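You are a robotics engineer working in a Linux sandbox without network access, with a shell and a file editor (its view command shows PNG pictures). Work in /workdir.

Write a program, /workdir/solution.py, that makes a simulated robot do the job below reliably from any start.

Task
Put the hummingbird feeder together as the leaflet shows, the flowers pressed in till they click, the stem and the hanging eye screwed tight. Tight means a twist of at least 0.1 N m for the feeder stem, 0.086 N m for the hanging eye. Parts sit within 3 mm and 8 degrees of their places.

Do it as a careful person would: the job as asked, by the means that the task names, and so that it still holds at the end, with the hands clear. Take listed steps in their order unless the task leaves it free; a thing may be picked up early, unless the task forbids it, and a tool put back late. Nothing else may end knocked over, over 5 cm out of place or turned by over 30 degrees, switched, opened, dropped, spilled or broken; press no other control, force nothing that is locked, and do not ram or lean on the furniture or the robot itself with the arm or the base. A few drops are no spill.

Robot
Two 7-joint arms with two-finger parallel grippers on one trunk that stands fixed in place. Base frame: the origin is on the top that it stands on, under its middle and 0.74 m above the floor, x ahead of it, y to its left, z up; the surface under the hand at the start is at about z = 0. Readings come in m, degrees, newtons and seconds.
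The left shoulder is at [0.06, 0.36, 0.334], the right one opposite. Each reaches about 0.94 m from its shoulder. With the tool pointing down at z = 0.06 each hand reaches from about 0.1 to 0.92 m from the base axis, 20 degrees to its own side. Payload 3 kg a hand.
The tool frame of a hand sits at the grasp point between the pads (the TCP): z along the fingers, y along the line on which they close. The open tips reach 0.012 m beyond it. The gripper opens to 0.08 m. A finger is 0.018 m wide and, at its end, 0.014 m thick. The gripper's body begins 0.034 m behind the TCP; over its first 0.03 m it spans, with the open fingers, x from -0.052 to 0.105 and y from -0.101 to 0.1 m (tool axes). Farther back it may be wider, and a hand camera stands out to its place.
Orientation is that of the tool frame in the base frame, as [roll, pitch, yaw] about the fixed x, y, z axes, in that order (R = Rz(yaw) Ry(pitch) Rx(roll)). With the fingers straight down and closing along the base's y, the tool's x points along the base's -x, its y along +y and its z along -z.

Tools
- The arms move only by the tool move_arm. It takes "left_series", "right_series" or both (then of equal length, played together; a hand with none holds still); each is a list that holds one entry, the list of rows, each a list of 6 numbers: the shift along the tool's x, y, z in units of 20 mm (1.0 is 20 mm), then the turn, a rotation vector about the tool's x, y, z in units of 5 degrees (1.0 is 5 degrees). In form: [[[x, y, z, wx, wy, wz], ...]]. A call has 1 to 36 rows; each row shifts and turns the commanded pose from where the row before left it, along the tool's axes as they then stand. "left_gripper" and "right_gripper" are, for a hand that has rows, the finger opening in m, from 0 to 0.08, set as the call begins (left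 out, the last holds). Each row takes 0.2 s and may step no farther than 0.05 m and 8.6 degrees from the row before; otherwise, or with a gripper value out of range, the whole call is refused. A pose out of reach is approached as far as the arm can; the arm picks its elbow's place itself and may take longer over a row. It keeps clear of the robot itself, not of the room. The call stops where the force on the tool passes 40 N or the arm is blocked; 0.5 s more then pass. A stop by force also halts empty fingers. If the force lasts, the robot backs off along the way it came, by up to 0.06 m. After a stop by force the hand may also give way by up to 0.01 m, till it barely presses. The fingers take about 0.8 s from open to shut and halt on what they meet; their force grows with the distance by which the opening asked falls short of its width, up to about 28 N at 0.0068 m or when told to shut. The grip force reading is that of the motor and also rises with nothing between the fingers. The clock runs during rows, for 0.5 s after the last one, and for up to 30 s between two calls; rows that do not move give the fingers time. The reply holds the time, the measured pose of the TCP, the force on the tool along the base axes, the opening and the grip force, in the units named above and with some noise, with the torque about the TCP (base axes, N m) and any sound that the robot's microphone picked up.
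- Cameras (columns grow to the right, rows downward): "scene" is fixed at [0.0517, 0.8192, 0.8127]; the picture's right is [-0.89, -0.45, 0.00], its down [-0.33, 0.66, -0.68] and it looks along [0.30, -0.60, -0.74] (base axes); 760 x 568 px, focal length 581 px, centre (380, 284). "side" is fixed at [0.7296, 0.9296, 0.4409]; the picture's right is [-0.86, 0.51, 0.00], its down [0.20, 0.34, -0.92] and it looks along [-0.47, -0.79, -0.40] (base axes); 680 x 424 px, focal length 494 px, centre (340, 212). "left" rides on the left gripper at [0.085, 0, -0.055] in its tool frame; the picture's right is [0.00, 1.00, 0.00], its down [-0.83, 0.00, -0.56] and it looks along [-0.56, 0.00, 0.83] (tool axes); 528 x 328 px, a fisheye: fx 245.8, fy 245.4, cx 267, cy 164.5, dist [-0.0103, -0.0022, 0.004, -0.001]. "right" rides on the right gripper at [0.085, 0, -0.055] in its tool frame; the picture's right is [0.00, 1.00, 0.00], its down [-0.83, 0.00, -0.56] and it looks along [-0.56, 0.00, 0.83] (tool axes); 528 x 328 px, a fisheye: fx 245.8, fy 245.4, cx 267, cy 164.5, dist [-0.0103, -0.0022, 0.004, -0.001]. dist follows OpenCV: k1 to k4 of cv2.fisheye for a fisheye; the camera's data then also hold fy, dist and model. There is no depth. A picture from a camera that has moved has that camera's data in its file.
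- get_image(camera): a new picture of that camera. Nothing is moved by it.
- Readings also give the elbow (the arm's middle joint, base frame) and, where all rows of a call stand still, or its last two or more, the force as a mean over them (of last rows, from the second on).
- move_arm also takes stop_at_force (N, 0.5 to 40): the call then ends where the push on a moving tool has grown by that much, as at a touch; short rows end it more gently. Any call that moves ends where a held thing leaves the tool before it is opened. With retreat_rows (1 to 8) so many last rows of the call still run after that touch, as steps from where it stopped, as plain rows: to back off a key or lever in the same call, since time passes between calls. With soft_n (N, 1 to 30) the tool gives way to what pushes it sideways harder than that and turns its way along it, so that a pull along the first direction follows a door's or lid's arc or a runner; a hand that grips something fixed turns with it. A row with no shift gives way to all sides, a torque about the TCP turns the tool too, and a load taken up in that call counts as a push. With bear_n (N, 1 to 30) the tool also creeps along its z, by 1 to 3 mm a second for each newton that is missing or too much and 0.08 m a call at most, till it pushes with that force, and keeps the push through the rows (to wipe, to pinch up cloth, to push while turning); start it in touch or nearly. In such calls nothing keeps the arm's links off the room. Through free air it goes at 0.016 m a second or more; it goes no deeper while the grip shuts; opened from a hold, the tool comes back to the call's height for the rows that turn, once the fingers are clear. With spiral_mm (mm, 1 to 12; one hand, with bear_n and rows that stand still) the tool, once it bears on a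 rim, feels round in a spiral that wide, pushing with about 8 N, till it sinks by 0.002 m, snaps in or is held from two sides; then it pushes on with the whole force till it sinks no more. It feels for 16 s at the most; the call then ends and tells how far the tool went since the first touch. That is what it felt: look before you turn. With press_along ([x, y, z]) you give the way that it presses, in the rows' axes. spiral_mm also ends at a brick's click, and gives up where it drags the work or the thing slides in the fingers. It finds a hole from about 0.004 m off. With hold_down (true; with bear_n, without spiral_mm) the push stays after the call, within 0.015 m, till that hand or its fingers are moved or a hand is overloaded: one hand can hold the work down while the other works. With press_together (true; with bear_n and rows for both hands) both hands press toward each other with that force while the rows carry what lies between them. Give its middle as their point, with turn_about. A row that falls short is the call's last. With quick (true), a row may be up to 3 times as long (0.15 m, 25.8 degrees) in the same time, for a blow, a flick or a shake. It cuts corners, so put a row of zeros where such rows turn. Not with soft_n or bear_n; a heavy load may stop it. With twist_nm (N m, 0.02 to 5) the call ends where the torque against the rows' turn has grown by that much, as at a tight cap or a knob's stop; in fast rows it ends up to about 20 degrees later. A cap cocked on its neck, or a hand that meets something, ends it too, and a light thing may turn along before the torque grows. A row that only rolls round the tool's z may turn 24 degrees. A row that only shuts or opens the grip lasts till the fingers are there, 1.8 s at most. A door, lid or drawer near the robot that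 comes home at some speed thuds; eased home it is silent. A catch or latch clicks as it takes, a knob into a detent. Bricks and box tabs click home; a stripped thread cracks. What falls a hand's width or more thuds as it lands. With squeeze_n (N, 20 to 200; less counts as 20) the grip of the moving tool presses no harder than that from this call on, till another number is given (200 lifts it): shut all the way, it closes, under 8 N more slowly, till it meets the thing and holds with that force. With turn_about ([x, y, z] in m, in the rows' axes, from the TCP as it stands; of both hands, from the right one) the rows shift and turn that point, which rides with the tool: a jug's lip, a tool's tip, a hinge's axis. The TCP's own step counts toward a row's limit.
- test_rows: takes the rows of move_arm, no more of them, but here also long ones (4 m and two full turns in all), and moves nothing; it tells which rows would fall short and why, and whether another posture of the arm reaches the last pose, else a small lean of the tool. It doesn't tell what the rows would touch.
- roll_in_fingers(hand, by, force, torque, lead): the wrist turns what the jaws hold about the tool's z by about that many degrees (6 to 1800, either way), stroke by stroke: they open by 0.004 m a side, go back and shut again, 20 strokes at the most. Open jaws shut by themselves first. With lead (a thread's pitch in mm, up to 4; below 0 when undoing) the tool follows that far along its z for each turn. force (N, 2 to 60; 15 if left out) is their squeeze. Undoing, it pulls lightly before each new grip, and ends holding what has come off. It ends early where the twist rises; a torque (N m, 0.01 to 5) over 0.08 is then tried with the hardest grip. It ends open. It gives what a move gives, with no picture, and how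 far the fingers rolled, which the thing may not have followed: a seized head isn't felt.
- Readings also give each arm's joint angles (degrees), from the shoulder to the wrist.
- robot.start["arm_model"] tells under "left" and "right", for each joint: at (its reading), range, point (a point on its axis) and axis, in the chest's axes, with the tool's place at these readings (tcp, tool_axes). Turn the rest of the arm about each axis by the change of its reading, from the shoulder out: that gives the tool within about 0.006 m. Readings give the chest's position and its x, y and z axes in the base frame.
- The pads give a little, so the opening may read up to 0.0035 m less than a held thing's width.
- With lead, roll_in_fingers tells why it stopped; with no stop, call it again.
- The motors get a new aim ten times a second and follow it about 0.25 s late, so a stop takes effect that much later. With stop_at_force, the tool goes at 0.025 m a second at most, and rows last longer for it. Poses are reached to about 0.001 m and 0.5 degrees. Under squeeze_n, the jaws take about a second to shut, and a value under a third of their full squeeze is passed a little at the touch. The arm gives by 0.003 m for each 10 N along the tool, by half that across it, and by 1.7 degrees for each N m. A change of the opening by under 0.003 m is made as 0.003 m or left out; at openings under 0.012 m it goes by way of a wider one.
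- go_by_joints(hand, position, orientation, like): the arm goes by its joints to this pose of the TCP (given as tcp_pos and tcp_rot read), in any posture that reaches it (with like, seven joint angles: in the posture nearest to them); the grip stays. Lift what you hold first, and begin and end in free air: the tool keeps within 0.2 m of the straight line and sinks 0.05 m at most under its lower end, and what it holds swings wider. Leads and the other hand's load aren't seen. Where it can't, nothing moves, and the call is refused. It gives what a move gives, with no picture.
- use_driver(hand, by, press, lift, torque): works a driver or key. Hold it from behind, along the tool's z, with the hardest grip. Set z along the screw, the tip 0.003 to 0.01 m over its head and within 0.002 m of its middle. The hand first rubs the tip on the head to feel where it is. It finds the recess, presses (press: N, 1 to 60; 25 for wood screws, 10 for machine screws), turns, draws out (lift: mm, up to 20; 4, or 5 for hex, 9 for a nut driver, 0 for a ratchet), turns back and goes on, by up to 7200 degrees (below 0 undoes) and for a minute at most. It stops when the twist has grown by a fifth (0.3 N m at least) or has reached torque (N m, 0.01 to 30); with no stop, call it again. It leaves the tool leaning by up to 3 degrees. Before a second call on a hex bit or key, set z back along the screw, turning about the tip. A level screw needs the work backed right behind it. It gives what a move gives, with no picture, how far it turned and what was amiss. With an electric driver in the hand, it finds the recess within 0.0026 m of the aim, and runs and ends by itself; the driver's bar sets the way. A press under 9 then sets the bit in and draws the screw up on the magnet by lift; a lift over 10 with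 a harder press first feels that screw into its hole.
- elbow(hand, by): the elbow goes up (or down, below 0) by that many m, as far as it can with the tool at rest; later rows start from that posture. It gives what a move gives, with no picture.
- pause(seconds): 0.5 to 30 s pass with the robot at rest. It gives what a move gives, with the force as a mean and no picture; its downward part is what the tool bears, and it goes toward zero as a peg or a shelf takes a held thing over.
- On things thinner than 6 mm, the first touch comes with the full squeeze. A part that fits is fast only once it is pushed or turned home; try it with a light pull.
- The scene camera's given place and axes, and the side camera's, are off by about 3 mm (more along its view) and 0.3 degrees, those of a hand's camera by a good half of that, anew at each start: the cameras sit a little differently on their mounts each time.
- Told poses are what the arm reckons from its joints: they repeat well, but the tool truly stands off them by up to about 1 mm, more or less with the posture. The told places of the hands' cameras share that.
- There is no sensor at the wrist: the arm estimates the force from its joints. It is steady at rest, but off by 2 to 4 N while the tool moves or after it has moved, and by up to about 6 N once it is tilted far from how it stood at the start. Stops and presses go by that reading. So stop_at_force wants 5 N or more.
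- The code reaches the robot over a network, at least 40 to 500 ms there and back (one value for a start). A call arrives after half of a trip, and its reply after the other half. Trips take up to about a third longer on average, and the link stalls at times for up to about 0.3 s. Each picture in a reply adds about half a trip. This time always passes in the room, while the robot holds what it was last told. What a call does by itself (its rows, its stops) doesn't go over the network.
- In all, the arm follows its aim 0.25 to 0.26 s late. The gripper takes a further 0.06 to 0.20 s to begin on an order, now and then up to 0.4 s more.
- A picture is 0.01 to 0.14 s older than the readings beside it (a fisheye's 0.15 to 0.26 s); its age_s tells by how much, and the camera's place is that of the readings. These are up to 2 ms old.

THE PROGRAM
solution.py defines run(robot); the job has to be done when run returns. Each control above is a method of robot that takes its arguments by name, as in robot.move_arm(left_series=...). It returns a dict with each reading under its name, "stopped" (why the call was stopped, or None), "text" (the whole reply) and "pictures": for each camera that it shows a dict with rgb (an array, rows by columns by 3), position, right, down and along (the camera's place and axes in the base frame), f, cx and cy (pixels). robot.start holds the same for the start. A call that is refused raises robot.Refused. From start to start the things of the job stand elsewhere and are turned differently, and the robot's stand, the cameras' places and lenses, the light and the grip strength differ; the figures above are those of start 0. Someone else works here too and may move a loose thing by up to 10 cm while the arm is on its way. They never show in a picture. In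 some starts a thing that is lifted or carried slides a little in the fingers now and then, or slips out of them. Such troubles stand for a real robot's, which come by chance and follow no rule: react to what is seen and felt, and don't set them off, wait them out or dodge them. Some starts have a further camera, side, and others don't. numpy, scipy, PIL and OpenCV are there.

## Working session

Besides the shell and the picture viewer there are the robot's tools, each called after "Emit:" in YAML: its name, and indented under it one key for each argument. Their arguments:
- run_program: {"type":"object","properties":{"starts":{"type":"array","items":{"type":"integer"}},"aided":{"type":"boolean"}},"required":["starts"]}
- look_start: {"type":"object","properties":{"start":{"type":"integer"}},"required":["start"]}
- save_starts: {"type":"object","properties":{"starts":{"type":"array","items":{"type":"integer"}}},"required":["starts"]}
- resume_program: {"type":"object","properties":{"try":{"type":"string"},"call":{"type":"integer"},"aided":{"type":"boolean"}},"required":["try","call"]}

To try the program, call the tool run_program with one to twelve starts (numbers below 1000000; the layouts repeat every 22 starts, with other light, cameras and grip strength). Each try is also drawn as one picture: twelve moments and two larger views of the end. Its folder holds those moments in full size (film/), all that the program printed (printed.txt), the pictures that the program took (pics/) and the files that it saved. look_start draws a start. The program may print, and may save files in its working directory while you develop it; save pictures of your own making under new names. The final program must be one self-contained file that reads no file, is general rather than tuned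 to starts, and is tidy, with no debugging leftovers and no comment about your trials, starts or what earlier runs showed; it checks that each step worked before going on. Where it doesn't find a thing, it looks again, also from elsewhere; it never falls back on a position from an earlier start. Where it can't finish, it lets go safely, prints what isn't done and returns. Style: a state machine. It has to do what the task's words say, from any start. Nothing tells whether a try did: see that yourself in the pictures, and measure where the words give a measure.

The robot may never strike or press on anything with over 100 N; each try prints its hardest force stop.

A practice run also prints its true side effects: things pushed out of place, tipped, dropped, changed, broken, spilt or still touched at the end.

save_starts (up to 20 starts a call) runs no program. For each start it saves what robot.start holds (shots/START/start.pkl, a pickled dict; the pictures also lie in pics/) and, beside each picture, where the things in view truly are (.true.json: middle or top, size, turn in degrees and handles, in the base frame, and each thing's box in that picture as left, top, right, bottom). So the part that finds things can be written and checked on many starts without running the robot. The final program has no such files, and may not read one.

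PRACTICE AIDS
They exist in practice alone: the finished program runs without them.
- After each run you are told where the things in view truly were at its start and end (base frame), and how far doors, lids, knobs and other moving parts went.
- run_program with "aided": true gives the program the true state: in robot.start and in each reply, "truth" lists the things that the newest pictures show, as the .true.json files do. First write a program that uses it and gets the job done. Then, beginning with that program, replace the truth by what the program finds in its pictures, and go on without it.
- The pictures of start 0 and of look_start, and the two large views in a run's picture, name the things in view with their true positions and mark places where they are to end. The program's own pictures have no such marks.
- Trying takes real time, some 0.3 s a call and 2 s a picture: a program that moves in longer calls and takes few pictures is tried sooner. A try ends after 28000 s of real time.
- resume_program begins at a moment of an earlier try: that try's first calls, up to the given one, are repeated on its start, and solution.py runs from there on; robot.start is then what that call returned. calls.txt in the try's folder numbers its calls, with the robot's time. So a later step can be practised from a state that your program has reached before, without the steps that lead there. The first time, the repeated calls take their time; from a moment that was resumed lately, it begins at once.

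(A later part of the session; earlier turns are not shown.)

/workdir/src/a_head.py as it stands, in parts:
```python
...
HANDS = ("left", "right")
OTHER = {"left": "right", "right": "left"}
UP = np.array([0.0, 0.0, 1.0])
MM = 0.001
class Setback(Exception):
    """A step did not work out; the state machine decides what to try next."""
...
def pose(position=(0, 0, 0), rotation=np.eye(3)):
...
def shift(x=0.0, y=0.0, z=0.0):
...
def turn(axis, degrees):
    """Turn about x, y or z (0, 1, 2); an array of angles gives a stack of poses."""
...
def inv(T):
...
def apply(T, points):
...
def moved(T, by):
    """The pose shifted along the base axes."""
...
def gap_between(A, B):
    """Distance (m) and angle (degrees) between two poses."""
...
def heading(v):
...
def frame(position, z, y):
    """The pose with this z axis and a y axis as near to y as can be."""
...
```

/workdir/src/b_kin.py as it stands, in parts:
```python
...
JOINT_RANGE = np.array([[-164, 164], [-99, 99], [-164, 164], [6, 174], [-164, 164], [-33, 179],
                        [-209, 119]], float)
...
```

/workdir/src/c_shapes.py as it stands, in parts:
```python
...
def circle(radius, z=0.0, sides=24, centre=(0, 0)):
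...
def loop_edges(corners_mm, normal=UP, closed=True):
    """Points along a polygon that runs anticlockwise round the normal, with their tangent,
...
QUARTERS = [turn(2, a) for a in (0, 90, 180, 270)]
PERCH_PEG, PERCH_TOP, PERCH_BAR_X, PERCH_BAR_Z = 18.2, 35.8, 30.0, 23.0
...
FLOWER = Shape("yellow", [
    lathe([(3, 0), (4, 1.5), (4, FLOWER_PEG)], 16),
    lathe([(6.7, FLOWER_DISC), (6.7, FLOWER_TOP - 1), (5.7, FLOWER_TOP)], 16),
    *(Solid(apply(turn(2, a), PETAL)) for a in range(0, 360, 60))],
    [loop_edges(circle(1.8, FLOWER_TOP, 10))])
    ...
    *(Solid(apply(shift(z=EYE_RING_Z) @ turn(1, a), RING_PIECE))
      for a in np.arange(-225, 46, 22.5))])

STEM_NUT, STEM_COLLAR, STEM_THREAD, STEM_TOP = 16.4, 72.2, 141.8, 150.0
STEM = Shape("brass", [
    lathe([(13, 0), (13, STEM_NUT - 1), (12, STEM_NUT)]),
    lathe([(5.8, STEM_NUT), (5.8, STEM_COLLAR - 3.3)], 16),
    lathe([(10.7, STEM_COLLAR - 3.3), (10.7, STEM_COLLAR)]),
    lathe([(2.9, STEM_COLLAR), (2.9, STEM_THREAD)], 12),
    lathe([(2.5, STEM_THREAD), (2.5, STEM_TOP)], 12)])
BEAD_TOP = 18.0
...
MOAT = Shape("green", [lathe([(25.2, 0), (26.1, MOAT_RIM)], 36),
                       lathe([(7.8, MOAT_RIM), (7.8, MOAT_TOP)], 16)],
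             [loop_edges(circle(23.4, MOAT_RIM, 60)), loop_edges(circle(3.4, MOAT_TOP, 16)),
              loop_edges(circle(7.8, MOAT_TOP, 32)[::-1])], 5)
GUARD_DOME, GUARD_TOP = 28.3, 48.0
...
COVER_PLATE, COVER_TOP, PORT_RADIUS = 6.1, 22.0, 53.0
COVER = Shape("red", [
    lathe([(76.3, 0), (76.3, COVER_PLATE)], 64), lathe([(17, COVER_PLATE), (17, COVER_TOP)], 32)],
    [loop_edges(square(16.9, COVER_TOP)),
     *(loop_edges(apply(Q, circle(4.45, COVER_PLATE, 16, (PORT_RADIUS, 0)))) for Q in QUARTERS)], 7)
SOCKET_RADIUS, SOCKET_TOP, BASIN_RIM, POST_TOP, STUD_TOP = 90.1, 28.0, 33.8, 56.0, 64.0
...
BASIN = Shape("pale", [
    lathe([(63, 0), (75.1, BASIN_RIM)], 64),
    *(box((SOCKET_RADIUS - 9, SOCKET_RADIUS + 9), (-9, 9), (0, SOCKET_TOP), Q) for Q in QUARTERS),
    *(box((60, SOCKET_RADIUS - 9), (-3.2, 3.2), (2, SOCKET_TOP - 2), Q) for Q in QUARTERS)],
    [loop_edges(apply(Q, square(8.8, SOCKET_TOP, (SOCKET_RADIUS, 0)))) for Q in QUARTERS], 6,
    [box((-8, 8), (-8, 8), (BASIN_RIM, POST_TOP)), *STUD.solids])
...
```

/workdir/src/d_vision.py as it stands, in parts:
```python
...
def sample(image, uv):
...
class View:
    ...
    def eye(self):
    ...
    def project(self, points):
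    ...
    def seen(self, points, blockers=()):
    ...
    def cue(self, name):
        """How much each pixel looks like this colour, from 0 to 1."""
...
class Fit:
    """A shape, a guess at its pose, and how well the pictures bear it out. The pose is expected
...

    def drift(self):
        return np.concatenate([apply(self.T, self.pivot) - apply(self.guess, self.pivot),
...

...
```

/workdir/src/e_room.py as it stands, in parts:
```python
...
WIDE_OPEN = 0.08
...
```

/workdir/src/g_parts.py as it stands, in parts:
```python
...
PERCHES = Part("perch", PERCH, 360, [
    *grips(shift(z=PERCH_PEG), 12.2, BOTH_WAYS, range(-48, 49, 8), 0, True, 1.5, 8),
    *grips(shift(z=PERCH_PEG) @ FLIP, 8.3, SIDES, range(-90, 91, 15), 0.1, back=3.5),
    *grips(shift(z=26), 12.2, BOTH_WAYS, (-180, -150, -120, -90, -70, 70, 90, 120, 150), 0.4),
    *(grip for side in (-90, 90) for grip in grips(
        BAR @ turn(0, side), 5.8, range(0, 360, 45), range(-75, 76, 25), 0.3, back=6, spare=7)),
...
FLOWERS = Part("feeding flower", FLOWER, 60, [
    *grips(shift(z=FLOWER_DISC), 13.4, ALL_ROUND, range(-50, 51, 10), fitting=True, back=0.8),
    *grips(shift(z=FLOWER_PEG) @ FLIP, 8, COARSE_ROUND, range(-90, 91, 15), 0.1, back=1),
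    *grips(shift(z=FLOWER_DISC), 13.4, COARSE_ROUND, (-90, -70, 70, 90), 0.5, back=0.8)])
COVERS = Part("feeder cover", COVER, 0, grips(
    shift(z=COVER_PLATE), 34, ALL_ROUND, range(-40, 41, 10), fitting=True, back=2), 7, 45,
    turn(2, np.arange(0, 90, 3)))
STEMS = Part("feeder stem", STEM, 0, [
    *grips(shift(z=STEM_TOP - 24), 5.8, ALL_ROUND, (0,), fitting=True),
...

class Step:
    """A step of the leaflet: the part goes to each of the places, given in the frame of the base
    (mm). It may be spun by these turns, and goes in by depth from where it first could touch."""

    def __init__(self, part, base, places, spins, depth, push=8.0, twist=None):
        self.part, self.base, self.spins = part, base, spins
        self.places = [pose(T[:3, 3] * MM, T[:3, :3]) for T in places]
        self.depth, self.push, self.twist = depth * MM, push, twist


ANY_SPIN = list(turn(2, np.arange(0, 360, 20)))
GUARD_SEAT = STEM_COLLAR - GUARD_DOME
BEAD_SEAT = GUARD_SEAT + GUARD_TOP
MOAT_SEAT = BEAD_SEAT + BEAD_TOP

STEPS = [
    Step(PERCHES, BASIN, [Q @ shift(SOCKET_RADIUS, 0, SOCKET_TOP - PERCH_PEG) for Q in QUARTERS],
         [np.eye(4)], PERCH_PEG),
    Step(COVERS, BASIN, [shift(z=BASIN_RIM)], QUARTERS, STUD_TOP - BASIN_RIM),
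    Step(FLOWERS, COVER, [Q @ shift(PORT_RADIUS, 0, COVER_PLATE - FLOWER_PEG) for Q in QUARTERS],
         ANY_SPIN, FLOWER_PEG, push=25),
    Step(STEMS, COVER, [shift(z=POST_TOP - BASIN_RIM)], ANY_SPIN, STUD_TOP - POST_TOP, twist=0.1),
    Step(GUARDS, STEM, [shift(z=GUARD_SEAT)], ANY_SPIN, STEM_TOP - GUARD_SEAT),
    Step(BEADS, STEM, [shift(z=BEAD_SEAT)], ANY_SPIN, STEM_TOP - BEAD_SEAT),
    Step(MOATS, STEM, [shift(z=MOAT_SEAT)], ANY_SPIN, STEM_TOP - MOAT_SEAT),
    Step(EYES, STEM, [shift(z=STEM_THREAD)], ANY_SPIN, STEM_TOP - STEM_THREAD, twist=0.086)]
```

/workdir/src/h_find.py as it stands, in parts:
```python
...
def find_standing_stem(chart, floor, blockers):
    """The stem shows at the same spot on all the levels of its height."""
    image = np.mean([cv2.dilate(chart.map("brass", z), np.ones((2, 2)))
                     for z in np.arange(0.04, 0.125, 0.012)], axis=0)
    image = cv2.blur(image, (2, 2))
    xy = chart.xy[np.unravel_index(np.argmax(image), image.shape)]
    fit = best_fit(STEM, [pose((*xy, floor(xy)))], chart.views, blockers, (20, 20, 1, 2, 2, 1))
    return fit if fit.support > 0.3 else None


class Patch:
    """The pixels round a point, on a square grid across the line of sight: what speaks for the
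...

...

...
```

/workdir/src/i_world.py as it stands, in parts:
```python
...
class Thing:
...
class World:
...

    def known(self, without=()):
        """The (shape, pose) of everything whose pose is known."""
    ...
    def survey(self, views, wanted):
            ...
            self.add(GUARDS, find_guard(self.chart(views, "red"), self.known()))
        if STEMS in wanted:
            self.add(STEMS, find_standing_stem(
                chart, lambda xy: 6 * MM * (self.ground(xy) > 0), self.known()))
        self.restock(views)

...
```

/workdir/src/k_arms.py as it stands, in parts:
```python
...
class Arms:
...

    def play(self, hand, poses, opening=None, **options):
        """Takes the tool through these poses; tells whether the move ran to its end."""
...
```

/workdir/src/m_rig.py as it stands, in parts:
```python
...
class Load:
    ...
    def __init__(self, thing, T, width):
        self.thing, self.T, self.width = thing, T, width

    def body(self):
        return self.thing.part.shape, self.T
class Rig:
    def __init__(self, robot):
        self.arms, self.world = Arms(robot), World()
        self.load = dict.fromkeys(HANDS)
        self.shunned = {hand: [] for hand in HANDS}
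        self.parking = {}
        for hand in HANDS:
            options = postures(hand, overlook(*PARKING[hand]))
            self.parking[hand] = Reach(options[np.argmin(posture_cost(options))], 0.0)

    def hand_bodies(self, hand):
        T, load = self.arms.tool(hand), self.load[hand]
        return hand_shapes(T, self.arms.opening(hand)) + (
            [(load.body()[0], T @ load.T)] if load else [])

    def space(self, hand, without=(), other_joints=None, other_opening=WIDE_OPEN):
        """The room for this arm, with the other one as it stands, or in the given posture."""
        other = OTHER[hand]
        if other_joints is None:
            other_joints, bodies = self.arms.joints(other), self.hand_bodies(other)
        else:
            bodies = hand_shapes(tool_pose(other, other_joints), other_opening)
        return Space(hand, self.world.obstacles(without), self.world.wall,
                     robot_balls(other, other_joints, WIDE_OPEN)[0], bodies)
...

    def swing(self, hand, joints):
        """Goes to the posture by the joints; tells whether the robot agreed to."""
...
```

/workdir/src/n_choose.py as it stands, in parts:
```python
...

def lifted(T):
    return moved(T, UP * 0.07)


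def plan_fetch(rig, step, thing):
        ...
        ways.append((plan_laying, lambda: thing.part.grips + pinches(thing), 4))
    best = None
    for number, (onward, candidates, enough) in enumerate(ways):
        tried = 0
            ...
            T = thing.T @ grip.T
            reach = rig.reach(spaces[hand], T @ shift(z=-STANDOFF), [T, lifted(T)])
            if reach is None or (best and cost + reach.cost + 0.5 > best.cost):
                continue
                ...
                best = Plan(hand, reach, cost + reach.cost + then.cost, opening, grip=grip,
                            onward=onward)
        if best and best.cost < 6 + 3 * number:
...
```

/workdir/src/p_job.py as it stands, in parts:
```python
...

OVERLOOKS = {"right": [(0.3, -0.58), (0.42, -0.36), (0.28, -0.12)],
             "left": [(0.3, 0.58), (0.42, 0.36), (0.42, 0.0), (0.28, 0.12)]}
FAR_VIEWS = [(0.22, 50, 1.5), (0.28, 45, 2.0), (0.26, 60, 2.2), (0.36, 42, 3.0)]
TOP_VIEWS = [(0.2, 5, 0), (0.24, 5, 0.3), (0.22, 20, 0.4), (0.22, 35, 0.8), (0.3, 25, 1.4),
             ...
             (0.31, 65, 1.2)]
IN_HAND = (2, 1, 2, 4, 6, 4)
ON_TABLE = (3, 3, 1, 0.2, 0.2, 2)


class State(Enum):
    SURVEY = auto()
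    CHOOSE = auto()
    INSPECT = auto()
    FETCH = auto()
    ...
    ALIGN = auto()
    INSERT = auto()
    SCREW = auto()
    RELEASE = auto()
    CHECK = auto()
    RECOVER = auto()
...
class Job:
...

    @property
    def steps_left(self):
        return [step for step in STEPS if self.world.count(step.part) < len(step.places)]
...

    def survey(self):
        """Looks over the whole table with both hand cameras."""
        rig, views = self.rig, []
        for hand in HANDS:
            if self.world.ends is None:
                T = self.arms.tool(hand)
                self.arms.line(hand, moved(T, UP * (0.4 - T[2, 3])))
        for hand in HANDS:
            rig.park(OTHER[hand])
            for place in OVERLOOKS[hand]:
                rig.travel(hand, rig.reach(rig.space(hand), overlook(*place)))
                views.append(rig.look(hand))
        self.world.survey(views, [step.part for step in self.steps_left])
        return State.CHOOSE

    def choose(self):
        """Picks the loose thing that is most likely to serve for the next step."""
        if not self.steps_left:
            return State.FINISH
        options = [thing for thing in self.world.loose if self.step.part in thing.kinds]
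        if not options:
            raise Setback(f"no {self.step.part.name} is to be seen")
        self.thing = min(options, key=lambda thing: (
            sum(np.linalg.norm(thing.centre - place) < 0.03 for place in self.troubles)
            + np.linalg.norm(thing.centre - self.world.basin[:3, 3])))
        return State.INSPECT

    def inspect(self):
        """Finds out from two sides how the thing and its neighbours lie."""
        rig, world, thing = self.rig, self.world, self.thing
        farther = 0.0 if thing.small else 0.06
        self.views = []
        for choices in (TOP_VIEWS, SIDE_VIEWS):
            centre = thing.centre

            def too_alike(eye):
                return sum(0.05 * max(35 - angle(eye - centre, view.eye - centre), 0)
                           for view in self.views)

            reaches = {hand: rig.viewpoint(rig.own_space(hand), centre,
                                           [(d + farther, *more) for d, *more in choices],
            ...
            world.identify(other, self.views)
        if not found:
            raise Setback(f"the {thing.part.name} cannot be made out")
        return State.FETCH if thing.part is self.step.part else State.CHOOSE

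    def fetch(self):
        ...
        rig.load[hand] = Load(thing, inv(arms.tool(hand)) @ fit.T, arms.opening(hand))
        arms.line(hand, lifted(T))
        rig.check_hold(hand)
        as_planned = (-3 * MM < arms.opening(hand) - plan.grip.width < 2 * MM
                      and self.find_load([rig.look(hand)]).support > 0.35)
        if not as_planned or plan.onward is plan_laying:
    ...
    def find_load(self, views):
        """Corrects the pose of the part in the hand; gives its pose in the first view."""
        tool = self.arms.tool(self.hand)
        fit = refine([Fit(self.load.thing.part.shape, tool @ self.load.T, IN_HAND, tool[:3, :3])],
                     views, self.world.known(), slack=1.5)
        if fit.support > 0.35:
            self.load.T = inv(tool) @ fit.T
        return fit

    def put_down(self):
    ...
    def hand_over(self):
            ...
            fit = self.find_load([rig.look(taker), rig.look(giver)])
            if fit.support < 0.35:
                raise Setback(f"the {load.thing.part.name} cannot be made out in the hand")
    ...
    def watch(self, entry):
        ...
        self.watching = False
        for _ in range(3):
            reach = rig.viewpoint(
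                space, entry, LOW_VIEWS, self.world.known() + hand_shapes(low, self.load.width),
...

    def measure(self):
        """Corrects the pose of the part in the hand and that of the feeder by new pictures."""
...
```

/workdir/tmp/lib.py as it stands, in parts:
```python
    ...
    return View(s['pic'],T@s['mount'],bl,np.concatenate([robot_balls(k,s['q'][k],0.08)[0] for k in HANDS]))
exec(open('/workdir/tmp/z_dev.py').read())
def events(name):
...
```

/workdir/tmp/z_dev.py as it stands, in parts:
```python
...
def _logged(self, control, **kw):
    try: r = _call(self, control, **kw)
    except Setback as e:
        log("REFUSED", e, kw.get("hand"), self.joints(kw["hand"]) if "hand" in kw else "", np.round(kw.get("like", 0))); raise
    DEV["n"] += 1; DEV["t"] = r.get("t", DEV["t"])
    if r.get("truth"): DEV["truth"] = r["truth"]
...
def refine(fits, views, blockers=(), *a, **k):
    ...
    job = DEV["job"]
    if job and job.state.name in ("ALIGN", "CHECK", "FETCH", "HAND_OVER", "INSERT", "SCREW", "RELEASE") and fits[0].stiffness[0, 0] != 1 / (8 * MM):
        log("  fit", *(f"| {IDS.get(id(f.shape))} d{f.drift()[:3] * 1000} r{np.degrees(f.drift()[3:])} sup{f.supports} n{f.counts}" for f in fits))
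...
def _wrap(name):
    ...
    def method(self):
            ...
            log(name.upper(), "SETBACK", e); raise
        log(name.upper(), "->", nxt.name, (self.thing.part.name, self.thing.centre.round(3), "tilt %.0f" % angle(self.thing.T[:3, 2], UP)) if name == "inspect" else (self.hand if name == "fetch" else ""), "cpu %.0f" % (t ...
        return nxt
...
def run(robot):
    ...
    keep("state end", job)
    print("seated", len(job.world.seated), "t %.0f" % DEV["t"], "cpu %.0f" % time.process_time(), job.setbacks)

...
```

View /workdir/tmp/v.png

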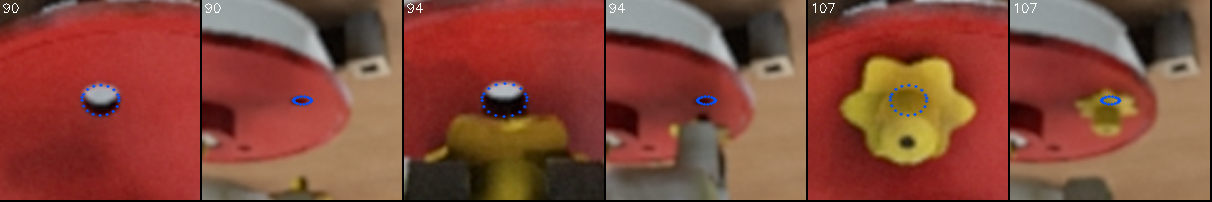

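```bash
cd /workdir; export OMP_NUM_THREADS=1 OPENBLAS_NUM_THREADS=1; python - <<'E'
import json,glob
d=json.load(open(sorted(glob.glob('shots/1/pics/*scene*.true.json'))[0]))
print(type(d), d.keys() if isinstance(d,dict) else set(k for t in d for k in t))
print([t for t in (d if isinstance(d,list) else d['things']) if 'flower' in t['name']][0])
E
cat > tmp/t33.py <<'E'
exec(open('tmp/lib.py').read())
ims=[]
def zoom(v,c,half,size=300):
    c=v.project(c); s=size/(2*half); M=np.array([[-s,0,size/2+s*c[0]],[0,-s,size/2+s*c[1]]])
    return cv2.warpAffine((255*(v.rgb/255)**0.8).astype(np.uint8),M,(size,size),flags=cv2.INTER_CUBIC)
for k,t,b in events('020_start4'):
    if t=='fit' and k in (90,94,107):
        fits,views,bl=loads(b)
        ims.append(zoom(views[1],apply(fits[0].T,FLOWER.middle),32))
im=np.array(Image.open('runs/020_start4/film.png').convert('RGB')); print(im.shape)
grid(ims,4)
E
python tmp/t33.py; ls runs/020_start4/film | head -20
```

```text
<class 'dict'> dict_keys(['time_s', 'things'])
{'name': 'feeding flower', 'centre': [0.477, 0.18, 0.012], 'size': [0.03, 0.03, 0.024], 'yaw': 70.0, 'tilt': 0, 'foot_top_z': [0.0, 0.024], 'box': [361, 239, 378, 253]}
(1000, 1280, 3)
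00_0s.png
01_11s.png
02_29s.png
03_47s.png
04_67s.png
05_78s.png
06_95s.png
07_109s.png
08_130s.png
09_146s.png
10_173s.png
11_190s.png
```

View /workdir/tmp/v.png

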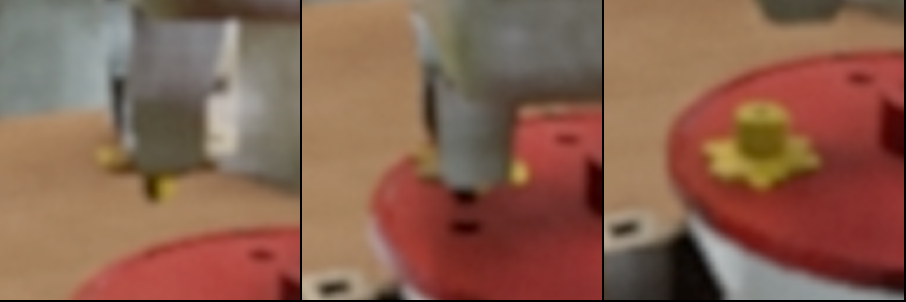

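```bash
cd /workdir; python - <<'E'
def sub(f,a,b):
    s=open(f).read(); assert s.count(a)==1,(f,a,s.count(a)); open(f,'w').write(s.replace(a,b))
s=open('src/g_parts.py').read()
s=s[:s.index('class Step:')]+'''class Step:
    """A step of the leaflet: the part goes to each of the places, given in the frame of the base.
    It may be spun by these turns. Depth above its seat it first could touch, and entered above
    it, it can no longer fall off (all in mm). A screwed part has to take a twist (N m)."""

    def __init__(self, part, base, places, spins, depth, entered, twist=None):
        self.part, self.base, self.spins, self.twist = part, base, spins, twist
        self.places = [pose(T[:3, 3] * MM, T[:3, :3]) for T in places]
        self.depth, self.entered = depth * MM, entered * MM


ANY_SPIN = list(turn(2, np.arange(0, 360, 20)))
FLOWER_SINKS = 8.0
GUARD_SEAT = 46.0
BEAD_SEAT = GUARD_SEAT + GUARD_TOP
MOAT_SEAT = BEAD_SEAT + BEAD_TOP
EYE_SEAT = 144.0

STEPS = [
    Step(PERCHES, BASIN, [Q @ shift(SOCKET_RADIUS, 0, SOCKET_TOP - PERCH_PEG) for Q in QUARTERS],
         [np.eye(4)], PERCH_PEG, 13),
    Step(COVERS, BASIN, [shift(z=BASIN_RIM)], QUARTERS, STUD_TOP - BASIN_RIM, 17),
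    Step(FLOWERS, COVER, [Q @ shift(PORT_RADIUS, 0, COVER_PLATE - FLOWER_SINKS) for Q in QUARTERS],
         ANY_SPIN, FLOWER_SINKS + 1, 4),
    Step(STEMS, COVER, [shift(z=POST_TOP - BASIN_RIM)], ANY_SPIN, STUD_TOP - POST_TOP, 6, 0.1),
    Step(GUARDS, STEM, [shift(z=GUARD_SEAT)], ANY_SPIN, STEM_TOP - GUARD_SEAT, 67),
    Step(BEADS, STEM, [shift(z=BEAD_SEAT)], ANY_SPIN, STEM_TOP - BEAD_SEAT, 48),
    Step(MOATS, STEM, [shift(z=MOAT_SEAT)], ANY_SPIN, STEM_TOP - MOAT_SEAT, 31),
    Step(EYES, MOAT, [shift(z=EYE_SEAT - MOAT_SEAT)], ANY_SPIN, STEM_TOP - EYE_SEAT, 8, 0.086)]
'''
open('src/g_parts.py','w').write(s)
sub('src/c_shapes.py','''      for a in np.arange(-225, 46, 22.5))])''','''      for a in np.arange(-225, 46, 22.5))], [loop_edges(circle(2.7, 0, 14)[::-1], -UP)])''')
sub('src/k_arms.py','''    def play(self''','''    def heard(self):
        return "heard:" in self.reply["text"]

    def play(self''')
sub('src/h_find.py','''    image = cv2.blur(image, (2, 2))
    xy = chart.xy[np.unravel_index(np.argmax(image), image.shape)]
    fit = best_fit(STEM, [pose((*xy, floor(xy)))], chart.views, blockers, (20, 20, 1, 2, 2, 1))
    return fit if fit.support > 0.3 else None
''','''    image, fits = cv2.blur(image, (2, 2)), []
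    for _ in range(4):
        xy = chart.xy[np.unravel_index(np.argmax(image), image.shape)]
        fit = best_fit(STEM, [pose((*xy, floor(xy)))], chart.views, blockers, (20, 20, 1, 2, 2, 1))
        fit.score = fit.support + 0.5 * image.max()
        fits.append(fit)
        image[np.linalg.norm(chart.xy - xy, axis=2) < 0.02] = 0
    fit = max(fits, key=lambda fit: fit.score)
    return fit if fit.score > 0.5 else None
''')
E
export OMP_NUM_THREADS=1 OPENBLAS_NUM_THREADS=1
cat > tmp/t32.py <<'E'
exec(open('tmp/lib.py').read())
_bf=best_fit
def best_fit(shape,g,*a,**k):
    f=_bf(shape,g,*a,**k)
    if shape is STEM: FS.append(f)
    return f
for name in sorted(os.listdir('runs')):
    if not os.path.exists(f'runs/{name}/events.pkl') or name<'010': continue
    try: job=state(name,0,'state survey')
    except Exception as e: continue
    if len(hand_pics(name))<7: continue
    V=[pic_view(name,f,job) for f in hand_pics(name)[:7]]; FS=[]
    _survey(job.world,V,[s.part for s in STEPS])
    print(name,[(*(f.T[:2,3]*1000).astype(int).tolist(),round(float(f.support),2),round(float(f.score),2)) for f in FS])
E
python tmp/t32.py
```

```text
010_start4 [(408, -69, 0.84, 1.29), (413, 54, 0.39, 0.73), (226, -170, 0.12, 0.42), (483, -111, 0.33, 0.6)]
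017_start1 [(406, -119, 0.76, 1.14), (449, 531, 0.21, 0.44), (165, -37, 0.34, 0.57), (217, -258, 0.13, 0.35)]
017_start4 [(408, -69, 0.8, 1.23), (412, 52, 0.4, 0.74), (225, -169, 0.13, 0.43), (482, -112, 0.29, 0.56)]
019_start1 [(407, -119, 0.64, 1.04), (164, -37, 0.38, 0.63), (449, 529, 0.2, 0.45), (330, -1, 0.3, 0.52)]
019_start4 [(408, -68, 0.8, 1.24), (413, 54, 0.37, 0.7), (226, -170, 0.13, 0.43), (482, -112, 0.3, 0.57)]
020_start1 [(407, -118, 0.75, 1.15), (449, 531, 0.22, 0.46), (164, -37, 0.38, 0.62), (217, -257, 0.13, 0.36)]
020_start4 [(406, -69, 0.85, 1.28), (413, 54, 0.38, 0.72), (225, -171, 0.13, 0.43), (482, -113, 0.32, 0.6)]
021_start1 [(406, -118, 0.66, 1.05), (428, 538, 0.06, 0.31), (165, -37, 0.35, 0.6), (330, 0, 0.29, 0.52)]
021_start3 [(425, -115, 0.83, 1.3), (425, -115, 0.82, 1.16), (466, -39, 0.39, 0.72), (464, -39, 0.4, 0.7)]
022_start1 [(407, -119, 0.6, 1.0), (451, 527, 0.26, 0.5), (163, -37, 0.34, 0.57), (217, -257, 0.13, 0.36)]
022_start3 [(425, -115, 0.84, 1.31), (465, -38, 0.38, 0.71), (425, -115, 0.83, 1.17), (460, -38, 0.29, 0.59)]
023_start23 [(406, -118, 0.67, 1.08), (447, 533, 0.21, 0.46), (165, -36, 0.39, 0.63), (215, -254, 0.13, 0.36)]
023_start3 [(425, -115, 0.84, 1.32), (425, -115, 0.84, 1.17), (465, -39, 0.41, 0.73), (464, -39, 0.38, 0.68)]
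024_start23 [(405, -118, 0.69, 1.12), (450, 531, 0.2, 0.45), (406, -117, 0.84, 1.07), (166, -36, 0.37, 0.6)]
024_start25 [(423, -115, 0.3, 0.71), (462, -35, 0.4, 0.73), (468, -108, 0.25, 0.55), (340, -324, 0.38, 0.64)]
```

```bash
cd /workdir; export OMP_NUM_THREADS=1 OPENBLAS_NUM_THREADS=1; python - <<'E'
s=open('src/h_find.py').read()
a=s.index("    image, fits = cv2.blur(image, (2, 2)), []"); b=s.index("class Patch:")
s=s[:a]+'''    image, fits = cv2.blur(image, (2, 2)), []
    for _ in range(4):
        xy = chart.xy[np.unravel_index(np.argmax(image), image.shape)]
        image[np.linalg.norm(chart.xy - xy, axis=2) < 0.02] = 0
        fit = best_fit(STEM, [pose((*xy, floor(xy)))], chart.views, blockers, (20, 20, 1, 2, 2, 1))
        shaft = apply(fit.T, np.outer(np.arange(40, 90, 3) * MM, UP))
        fit.score = np.mean(np.concatenate([[0.0], *(
            sample(view.cue("brass"), view.project(shaft)[None])[0][view.seen(shaft, blockers)]
            for view in chart.views)]))
        fits.append(fit)
    fit = max(fits, key=lambda fit: fit.score)
    return fit if fit.score > 0.45 else None


'''+s[b:]
open('src/h_find.py','w').write(s)
E
python tmp/t32.py
```

```text
010_start4 [(408, -69, 0.84, 0.81), (413, 54, 0.39, 0.24), (226, -170, 0.12, 0.17), (483, -111, 0.33, 0.23)]
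017_start1 [(406, -119, 0.76, 0.75), (449, 531, 0.21, 0.24), (165, -37, 0.34, 0.1), (217, -258, 0.13, 0.15)]
017_start4 [(408, -69, 0.8, 0.86), (412, 52, 0.4, 0.25), (225, -169, 0.13, 0.16), (482, -112, 0.29, 0.13)]
019_start1 [(407, -119, 0.64, 0.73), (164, -37, 0.38, 0.14), (449, 529, 0.2, 0.25), (330, -1, 0.3, 0.26)]
019_start4 [(408, -68, 0.8, 0.83), (413, 54, 0.37, 0.24), (226, -170, 0.13, 0.16), (482, -112, 0.3, 0.15)]
020_start1 [(407, -118, 0.75, 0.77), (449, 531, 0.22, 0.24), (164, -37, 0.38, 0.12), (217, -257, 0.13, 0.14)]
020_start4 [(406, -69, 0.85, 0.84), (413, 54, 0.38, 0.24), (225, -171, 0.13, 0.16), (482, -113, 0.32, 0.18)]
021_start1 [(406, -118, 0.66, 0.76), (428, 538, 0.06, 0.12), (165, -37, 0.35, 0.1), (330, 0, 0.29, 0.25)]
021_start3 [(425, -115, 0.83, 0.96), (425, -115, 0.82, 0.96), (466, -39, 0.39, 0.37), (464, -39, 0.4, 0.38)]
022_start1 [(407, -119, 0.6, 0.74), (451, 527, 0.26, 0.25), (163, -37, 0.34, 0.08), (217, -257, 0.13, 0.15)]
022_start3 [(425, -115, 0.84, 0.93), (465, -38, 0.38, 0.37), (425, -115, 0.83, 0.93), (460, -38, 0.29, 0.38)]
023_start23 [(406, -118, 0.67, 0.86), (447, 533, 0.21, 0.22), (165, -36, 0.39, 0.11), (215, -254, 0.13, 0.15)]
023_start3 [(425, -115, 0.84, 0.92), (425, -115, 0.84, 0.92), (465, -39, 0.41, 0.37), (464, -39, 0.38, 0.37)]
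024_start23 [(405, -118, 0.69, 0.84), (450, 531, 0.2, 0.24), (406, -117, 0.84, 0.84), (166, -36, 0.37, 0.12)]
024_start25 [(423, -115, 0.3, 0.69), (462, -35, 0.4, 0.37), (468, -108, 0.25, 0.29), (340, -324, 0.38, 0.22)]
```

```bash
cd /workdir; python - <<'E'
def sub(f,a,b):
    s=open(f).read(); assert s.count(a)==1,(f,a,s.count(a)); open(f,'w').write(s.replace(a,b))
sub('src/h_find.py',"for _ in range(4):\n        xy = chart","for _ in range(3):\n        xy = chart")
sub('src/h_find.py',"fit.score > 0.45","fit.score > 0.5")
sub('src/h_find.py','"""The stem shows at the same spot on all the levels of its height."""','"""The stem shows at the same spot on all the levels of its height, and its shaft is brass\n    from wherever it is seen."""')
P='src/p_job.py'
sub(P,'''    INSERT = auto()
    SCREW = auto()
''','''    INSERT = auto()
    START_THREAD = auto()
    SCREW = auto()
''')
s=open(P).read()
a=s.index("    def __init__(self, robot):"); b=s.index("    @property\n    def steps_left")
s=s[:a]+'''    def __init__(self, robot):
        self.rig = Rig(robot)
        self.arms, self.world = self.rig.arms, self.rig.world
        self.state = State.SURVEY
        self.thing = self.hand = self.seating = None
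        self.watching = False
        self.views, self.poor_views, self.troubles = [], [], []
        self.surveys = self.effort = 0
        self.setback = None

    def run(self):
        while self.state is not State.DONE:
            self.effort += 1
            if self.effort == PATIENCE:
                self.state = State.FINISH
            try:
                self.state = getattr(self, self.state.name.lower())()
            except (Setback, ValueError, IndexError) as setback:
                self.setback = str(setback)
                self.state = State.RECOVER if self.effort < PATIENCE else State.DONE

'''+s[b:]
a=s.index("    def survey(self):"); b=s.index("    def inspect(self):")
s=s[:a]+'''    def survey(self):
        """Looks over the whole table, each time from other places. With a part in one hand, the
        other one only looks for the feeder."""
        rig, world, views = self.rig, self.world, []
        if not self.surveys:
            for hand in HANDS:
                T = self.arms.tool(hand)
                self.arms.line(hand, moved(T, UP * (0.4 - T[2, 3])))
        busy = any(rig.load.values())
        places = {OTHER[self.hand]: world.basin[:2, 3] + ROUND_FEEDER} if busy else OVERLOOKS
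        offset = np.array(OTHER_PLACES[self.surveys % len(OTHER_PLACES)])
        self.surveys += 1
        for hand in places:
            rig.park(OTHER[hand])
            for place in places[hand]:
                reach = rig.reach(rig.space(hand), overlook(*(place + offset)))
                if reach and rig.try_travel(hand, reach):
                    views.append(rig.look(hand))
        if len(views) < 2:
            raise Setback("the arms find no place to look from")
        if busy:
            world.locate_feeder(world.chart(views))
        else:
            world.survey(views, [step.part for step in self.steps_left])
        return State.CHOOSE

    def choose(self):
        """Goes on with the part in hand, or picks the loose thing that is likeliest to serve."""
        if any(self.rig.load.values()):
            return State.ALIGN if self.load.setbacks < 3 else State.PUT_DOWN
        if not self.steps_left:
            return State.FINISH
        self.thing = None
        options = [thing for thing in self.world.loose if self.step.part in thing.kinds]
        if not options:
            raise Setback(f"no {self.step.part.name} is to be seen")
        self.thing = min(options, key=lambda thing: (
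            sum(np.linalg.norm(thing.centre - place) < 0.03 for place in self.troubles)
            + np.linalg.norm(thing.centre - self.world.basin[:3, 3])))
        return State.INSPECT

'''+s[b:]
a=s.index("    def measure(self):")
s=s[:a]+'''    def both_views(self):
        hands = (self.hand, OTHER[self.hand]) if self.watching else (self.hand,)
        return [self.rig.look(hand) for hand in hands]

    def fit_with_base(self, fit, views, sigma=ON_TABLE):
        """Refines the fit of the part together with one of its base, which it gives."""
        shape = self.step.base
        under = Fit(shape, self.world.base(self.step), sigma)
        refine([fit, under], views, [body for body in self.world.known() if body[0] is not shape],
               slack=1.5)
        return under

    def measure(self):
        """Corrects the pose of the part in the hand and that of the feeder by new pictures."""
        views = self.both_views()
        self.find_load(views)
        tool = self.arms.tool(self.hand)
        held = Fit(self.step.part.shape, tool @ self.load.T, IN_HAND, tool[:3, :3])
        under = self.fit_with_base(held, views)
        if held.supports.max() < 0.4 or under.supports.max() < 0.4:
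            raise Setback(f"the {self.step.part.name} and its place cannot be made out")
        self.load.T = inv(tool) @ held.T
        self.world.move_feeder(under.T @ inv(under.guess))

    def height(self):
        """How far above its seat the part in the hand is."""
        return self.arms.tool(self.hand)[2, 3] - self.seat_pose(0)[2, 3]

    def insert(self):
        """Lowers the part into its place; if it meets the rim, it feels for the hole round it."""
        arms, step, hand = self.arms, self.step, self.hand
        for offset in ROUND_HOLE:
            if offset.any():
                above = self.seat_pose(step.depth + 3 * MM)
                arms.play(hand, [moved(arms.aim[hand], UP * 3 * MM), moved(above, offset)])
            bottom = moved(self.seat_pose(self.seating.slide or -4 * MM), offset)
            arms.line(hand, bottom, stop_at_force=10)
            self.rig.check_hold(hand)
            clicked = step.part is FLOWERS and (
                arms.heard() or self.press_home(moved(bottom, -UP * 2 * MM)))
            if clicked or self.height() < step.entered:
                self.world.move_feeder(pose(offset))
                return State.START_THREAD if step.twist else State.RELEASE
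        raise Setback(f"the {step.part.name} does not go into its place")

    def press_home(self, bottom):
        """Pushes slowly and firmly down to this pose; tells whether there was a click."""
        self.arms.line(self.hand, bottom, step=1 * MM, stop_at_force=34)
        clicked = self.arms.heard()
        self.arms.line(self.hand, moved(self.arms.tool(self.hand), UP * 0.5 * MM))
        return clicked or self.arms.heard()

    def start_thread(self):
        """Turns the part back as far as the wrist goes, then forth under a light push. If the
        thread has caught, the feeder comes along when the part is pulled up a little."""
        arms, hand = self.arms, self.hand
        axis = (arms.aim[hand] @ self.load.T)[:3, 3]
        arms.wind(hand, axis, -arms.wrist_room(hand, -1))
        arms.line(hand, moved(arms.aim[hand], -UP * BEARING))
        self.turned = arms.wrist_room(hand, 1)
        arms.wind(hand, axis, self.turned, PITCH)
        arms.line(hand, moved(arms.aim[hand], UP * BEARING))
        self.axis = axis
        return State.SCREW

    def screw(self):
        return State.RELEASE

    def release(self):
        """Lets go and draws the hand back."""
        arms, hand, load = self.arms, self.hand, self.load
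        self.thing, load.thing.T = load.thing, self.seat_pose(0) @ load.T
        arms.grip(hand, self.seating.opening)
        self.rig.load[hand] = None
        arms.line(hand, arms.aim[hand] @ shift(z=-WITHDRAW))
        arms.line(hand, moved(arms.aim[hand], UP * 0.02), opening=WIDE_OPEN)
        return State.CHECK

    def check(self):
        """Looks whether the part sits in its place; if that is in doubt, it is inspected."""
        fit = Fit(self.thing.part.shape, self.thing.T, (3, 3, 3, 5, 5, 5))
        under = self.fit_with_base(fit, self.both_views())
        if under.supports.max() > 0.4:
            self.world.move_feeder(under.T @ inv(under.guess))
        self.thing.T, self.seating = fit.T, None
        self.world.loose.append(self.thing)
        return State.CHOOSE if fit.supports.max() > 0.45 and self.accept() else State.INSPECT

    def accept(self):
        """Counts the thing as seated if it is; tells whether."""
        if self.thing.part is not self.step.part or not self.world.seat(self.thing, self.step):
            return False
        self.effort = 0
        return True

    def recover(self):
        """Draws both hands back from whatever they are at, to look at everything anew."""
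        rig, arms = self.rig, self.arms
        if self.thing:
            self.troubles.append(self.thing.centre)
        for hand in sorted(HANDS, key=lambda hand: rig.load[hand] is not None):
            load, T = rig.load[hand], arms.tool(hand)
            if load:
                load.setbacks += 1
                rise = self.step.depth + HOVER - self.height() if self.seating else 0.0
                arms.line(hand, moved(T, UP * max(rise, 0.03 * (T[2, 3] < 0.3))))
            elif not rig.is_parked(hand):
                arms.grip(hand, arms.opening(hand) + 8 * MM)
                arms.line(hand, T @ shift(z=-WITHDRAW), stop_at_force=15)
                arms.grip(hand, WIDE_OPEN)
        self.seating = None
        return State.SURVEY

    def finish(self):
        """Tells what is not done, lays down what is still held, and takes the hands clear."""
        for step in self.steps_left:
            print(f"Not done: {len(step.places) - self.world.count(step.part)} x {step.part.name}")
        if self.steps_left:
            print(f"The last setback: {self.setback}")
        self.effort = PATIENCE
        if any(self.rig.load.values()):
            self.put_down()
        for hand in HANDS:
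            self.rig.park(hand)
        return State.DONE


def run(robot):
    Job(robot).run()
'''
open(P,'w').write(s)
sub(P,'''OVERLOOKS = {"right": [(0.3, -0.58), (0.42, -0.36), (0.28, -0.12)],
             "left": [(0.3, 0.58), (0.42, 0.36), (0.42, 0.0), (0.28, 0.12)]}
''','''OVERLOOKS = {"left": [(0.3, 0.58), (0.42, 0.36), (0.42, 0.0), (0.28, 0.12)],
             "right": [(0.3, -0.58), (0.42, -0.36), (0.28, -0.12)]}
ROUND_FEEDER = np.array([(0.1, -0.1), (0.1, 0.1), (0.0, 0.0)])
OTHER_PLACES = [(0, 0), (0.06, 0.05), (-0.02, -0.05), (0.12, -0.03)]
''')
sub(P,'''ON_TABLE = (3, 3, 1, 0.2, 0.2, 2)
''','''ON_TABLE = (3, 3, 1, 0.2, 0.2, 2)
ROUND_HOLE = [np.zeros(3), *(apply(turn(2, a + 30 * ring), (1.3 * ring * MM, 0, 0))
                             for ring in (1, 2) for a in range(0, 360, 60))]
PITCH = 0.9 * MM
BEARING = 4 * MM
PATIENCE = 80
''')
sub(P,'''                           for view in self.views)
''','''                           for view in self.views + self.poor_views[-4:])
''')
sub(P,'''        if not found:
            raise Setback(f"the {thing.part.name} cannot be made out")
        return State.FETCH if thing.part is self.step.part else State.CHOOSE
''','''        self.poor_views = [] if found else self.poor_views + self.views
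        if not found:
            raise Setback(f"the {thing.part.name} cannot be made out")
        return State.FETCH if thing.part is self.step.part and not self.accept() else State.CHOOSE
''')
sub(P,'''        tool = self.arms.tool(self.hand)
        fit = refine([Fit(self.load.thing.part.shape, tool @ self.load.T, IN_HAND, tool[:3, :3])],
                     views, self.world.known(), slack=1.5)
        if fit.support > 0.35:
            self.load.T = inv(tool) @ fit.T
        return fit
''','''        tool, load = self.arms.tool(self.hand), self.load

        def slid(x=0, z=0, degrees=0):
            T = tool @ shift(x * MM, 0, z * MM) @ turn(1, degrees) @ load.T
            return refine([Fit(load.thing.part.shape, T, IN_HAND, tool[:3, :3])], views,
                          self.world.known(), slack=1.5)

        fit = slid()
        if fit.supports.max() < 0.6:
            other = max((slid(*guess) for guess in SLIDES), key=Fit.merit)
            fit = other if other.merit() > 1.3 * fit.merit() else fit
        if fit.supports.max() > 0.4:
            load.T = inv(tool) @ fit.T
        return fit
''')
sub(P,'''IN_HAND = (2, 1, 2, 4, 6, 4)
''','''IN_HAND = (2, 1, 2, 4, 6, 4)
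SLIDES = [(0, 4, 0), (0, 8, 0), (0, -4, 0), (4, 0, 0), (-4, 0, 0), (0, 0, 14), (0, 0, -14),
          (0, 4, 14), (0, 4, -14)]
''')
sub(P,"self.find_load([rig.look(hand)]).support > 0.35)","self.find_load([rig.look(hand)]).supports.max() > 0.4)")
sub(P,"            if fit.support < 0.35:","            if fit.supports.max() < 0.4:")
sub(P,"arms.line(hand, lifted(T))\n","arms.line(hand, lifted(T, plan.rise))\n")
sub('src/d_vision.py','''    def drift(self):''','''    def merit(self):
        return self.support * np.sum(self.counts)

    def drift(self):''')
N='src/n_choose.py'
sub(N,'''def lifted(T):
    return moved(T, UP * 0.07)
''','''def lifted(T, rise=0.07):
    return moved(T, UP * rise)
''')
sub(N,'''    best = None
    for number, (onward''','''    on_feeder = np.linalg.norm((thing.centre - rig.world.basin[:3, 3])[:2]) < 0.02
    best, rise = None, max(0.07, on_feeder * (step.depth + 0.02))
    for number, (onward''')
sub(N,"[T, lifted(T)])\n","[T, lifted(T, rise)])\n")
sub(N,"                            onward=onward)","                            onward=onward, rise=rise)")
sub('src/m_rig.py',"        self.thing, self.T, self.width = thing, T, width\n","        self.thing, self.T, self.width = thing, T, width\n        self.setbacks = 0\n")
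sub('src/k_arms.py','''    def swing(self''','''    def wrist_room(self, hand, way):
        """By how many degrees the tool can still roll about its z, forward (1) or back (-1)."""
        low, high = JOINT_RANGE[6] + (14, -14)
        now = self.joints(hand)[6]
        return max(high - now if (way > 0) == (hand == "right") else now - low, 1.0)

    def wind(self, hand, axis, degrees, pitch=0.0, **options):
        """Turns the tool clockwise about the vertical through this point, sinking with the pitch."""
        angles = np.linspace(0, degrees, int(abs(degrees) / (15 if pitch else 20)) + 2)[1:]
        return self.play(hand, [pose(axis - UP * pitch * a / 360) @ turn(2, -a) @ pose(-axis)
                                @ self.aim[hand] for a in angles], **options)

    def swing(self''')
W='src/i_world.py'
sub(W,'''    def known(self''','''    def seat(self, thing, step):
        """Counts the loose thing as seated if it lies in one of the step's free places."""
        for place, spin in product(self.free_places(step), step.spins):
            seat = self.base(step) @ place @ spin
            off = inv(seat) @ thing.T
            if step.spins is ANY_SPIN:
                seat = seat @ turn(2, heading(off[:, 0]))
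            apart = apply(thing.T, step.part.shape.middle) - apply(seat, step.part.shape.middle)
            if np.linalg.norm(apart) < 3 * MM and gap_between(seat, thing.T)[1] < 8:
                thing.T = seat
                self.loose.remove(thing)
                self.seated.append(thing)
                return True
        return False

    def known(self''')
sub(W,'''        if STEMS in wanted:
            self.add(STEMS, find_standing_stem(
                chart, lambda xy: 6 * MM * (self.ground(xy) > 0), self.known()))
''','''        if STEMS in wanted:
            self.add(STEMS, find_standing_stem(self.chart(views, "brass"), lambda xy: 6 * MM * (
                self.ground(xy) > 0), self.known()))
''')
Z='tmp/z_dev.py'
sub(Z,'"cpu %.0f" % time.process_time(), job.setbacks)','"cpu %.0f" % time.process_time(), DEV.get("setbacks"))')
sub(Z,'''        except Setback as e:
            log(name.upper(), "SETBACK", e); raise
''','''        except Exception as e:
            DEV.setdefault("setbacks", []).append(f"{DEV['n']} {name}: {e}")
            log(name.upper(), "SETBACK", e, "" if isinstance(e, Setback) else traceback.format_exc()); raise
''')
sub(Z,'("ALIGN", "CHECK", "FETCH", "HAND_OVER", "INSERT", "SCREW", "RELEASE")','("ALIGN", "CHECK", "FETCH", "HAND_OVER", "INSERT", "START_THREAD", "SCREW", "RELEASE")')
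sub(Z,'if name == "inspect" else','if name == "inspect" and self.thing else')
E
cat > tmp/x5.py <<'E'
def rel(self,tag,pic=False):
    a,h=self.arms,self.hand
    s=(tag,'h %.1f'%(self.height()*1000),'Fz',a.force(h)[2],'Mz',a.readings[h+'_wrist_torque'][2],'j7 %.0f'%a.joints(h)[6],'gap %.1f'%(a.opening(h)*1000),(a.reply.get('stopped') or '')[8:60],*[l for l in a.reply['text'].split('\n') if l.startswith('heard')])
    if pic:
        a.call('get_image',camera='scene')
        s+=tuple((t['name'][-3:],int(t['yaw']),t['tilt'],t['centre'][2]) for t in DEV['truth'] if t['name'] in (self.step.part.name,'feeder basin','feeder stem'))
    log(*s)
def screw(self):
    a,h,st=self.arms,self.hand,self.step
    rel(self,'X started',True)
    a.line(h,moved(a.aim[h],UP*0.005)); rel(self,'X pulled',True)
    a.line(h,moved(a.aim[h],-UP*0.005)); rel(self,'X back',True)
    w=self.load.width; stem=st.part is STEMS; P=0.005; axis=self.axis
    room=lambda: a.wrist_room(h,1)
    def regrip(z,back):
        T=a.tool(h); a.line(h,frame([*axis[:2],z],-UP,a.aim[h][:3,1]))
        a.wind(h,axis,-back); a.grip(h,0); a.line(h,moved(a.aim[h],-UP*P))
    def roll(tq,by=30):
        t=DEV['t']; r=a.call('roll_in_fingers',hand=h,by=by,force=60,torque=tq); log('X  roll %.2f'%tq,'%.0fs'%(DEV['t']-t),[l for l in r['text'].split('\n') if not l.startswith(('left_','right_','t:','chest','left joints','right joints'))]); rel(self,'X  rolled',True); a.aim[h]=a.tool(h)
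    z0=a.aim[h][2,3] if stem else (a.aim[h]@self.load.T)[2,3]+0.0145
    total=self.turned; a.grip(h,w+0.009 if stem else 0.038)
    while True:
        regrip(z0-min(total,1450)/360*0.0009,max(min(285,290-room()),5))
        if total>1700: break
        amount=min(room()-45,240)
        a.wind(h,axis,amount,PITCH); total+=amount; rel(self,'X turn %d'%total,True)
        if total>900: roll(0.12); total+=30
        else: a.line(h,moved(a.aim[h],UP*P)); a.grip(h,w+0.009 if stem else 0.038)
    for tq in (0.1,0.12,0.15,0.2,0.3,0.45)[:5 if stem else 6]:
        roll(tq); regrip(z0-0.0033,5)
    a.line(h,moved(a.aim[h],UP*P))
    if not stem: self.seating.opening=0.038
    return State.RELEASE
Job.screw=screw
_init=Job.__init__
def _i(self,robot):
    _init(self,robot)
    STEPS[:]=[STEPS[i] for i in (1,3,4,5,6,7)]
Job.__init__=_i
E
tmp/build.sh tmp/z_dev.py tmp/x5.py
```

```text
2619 solution.py
```

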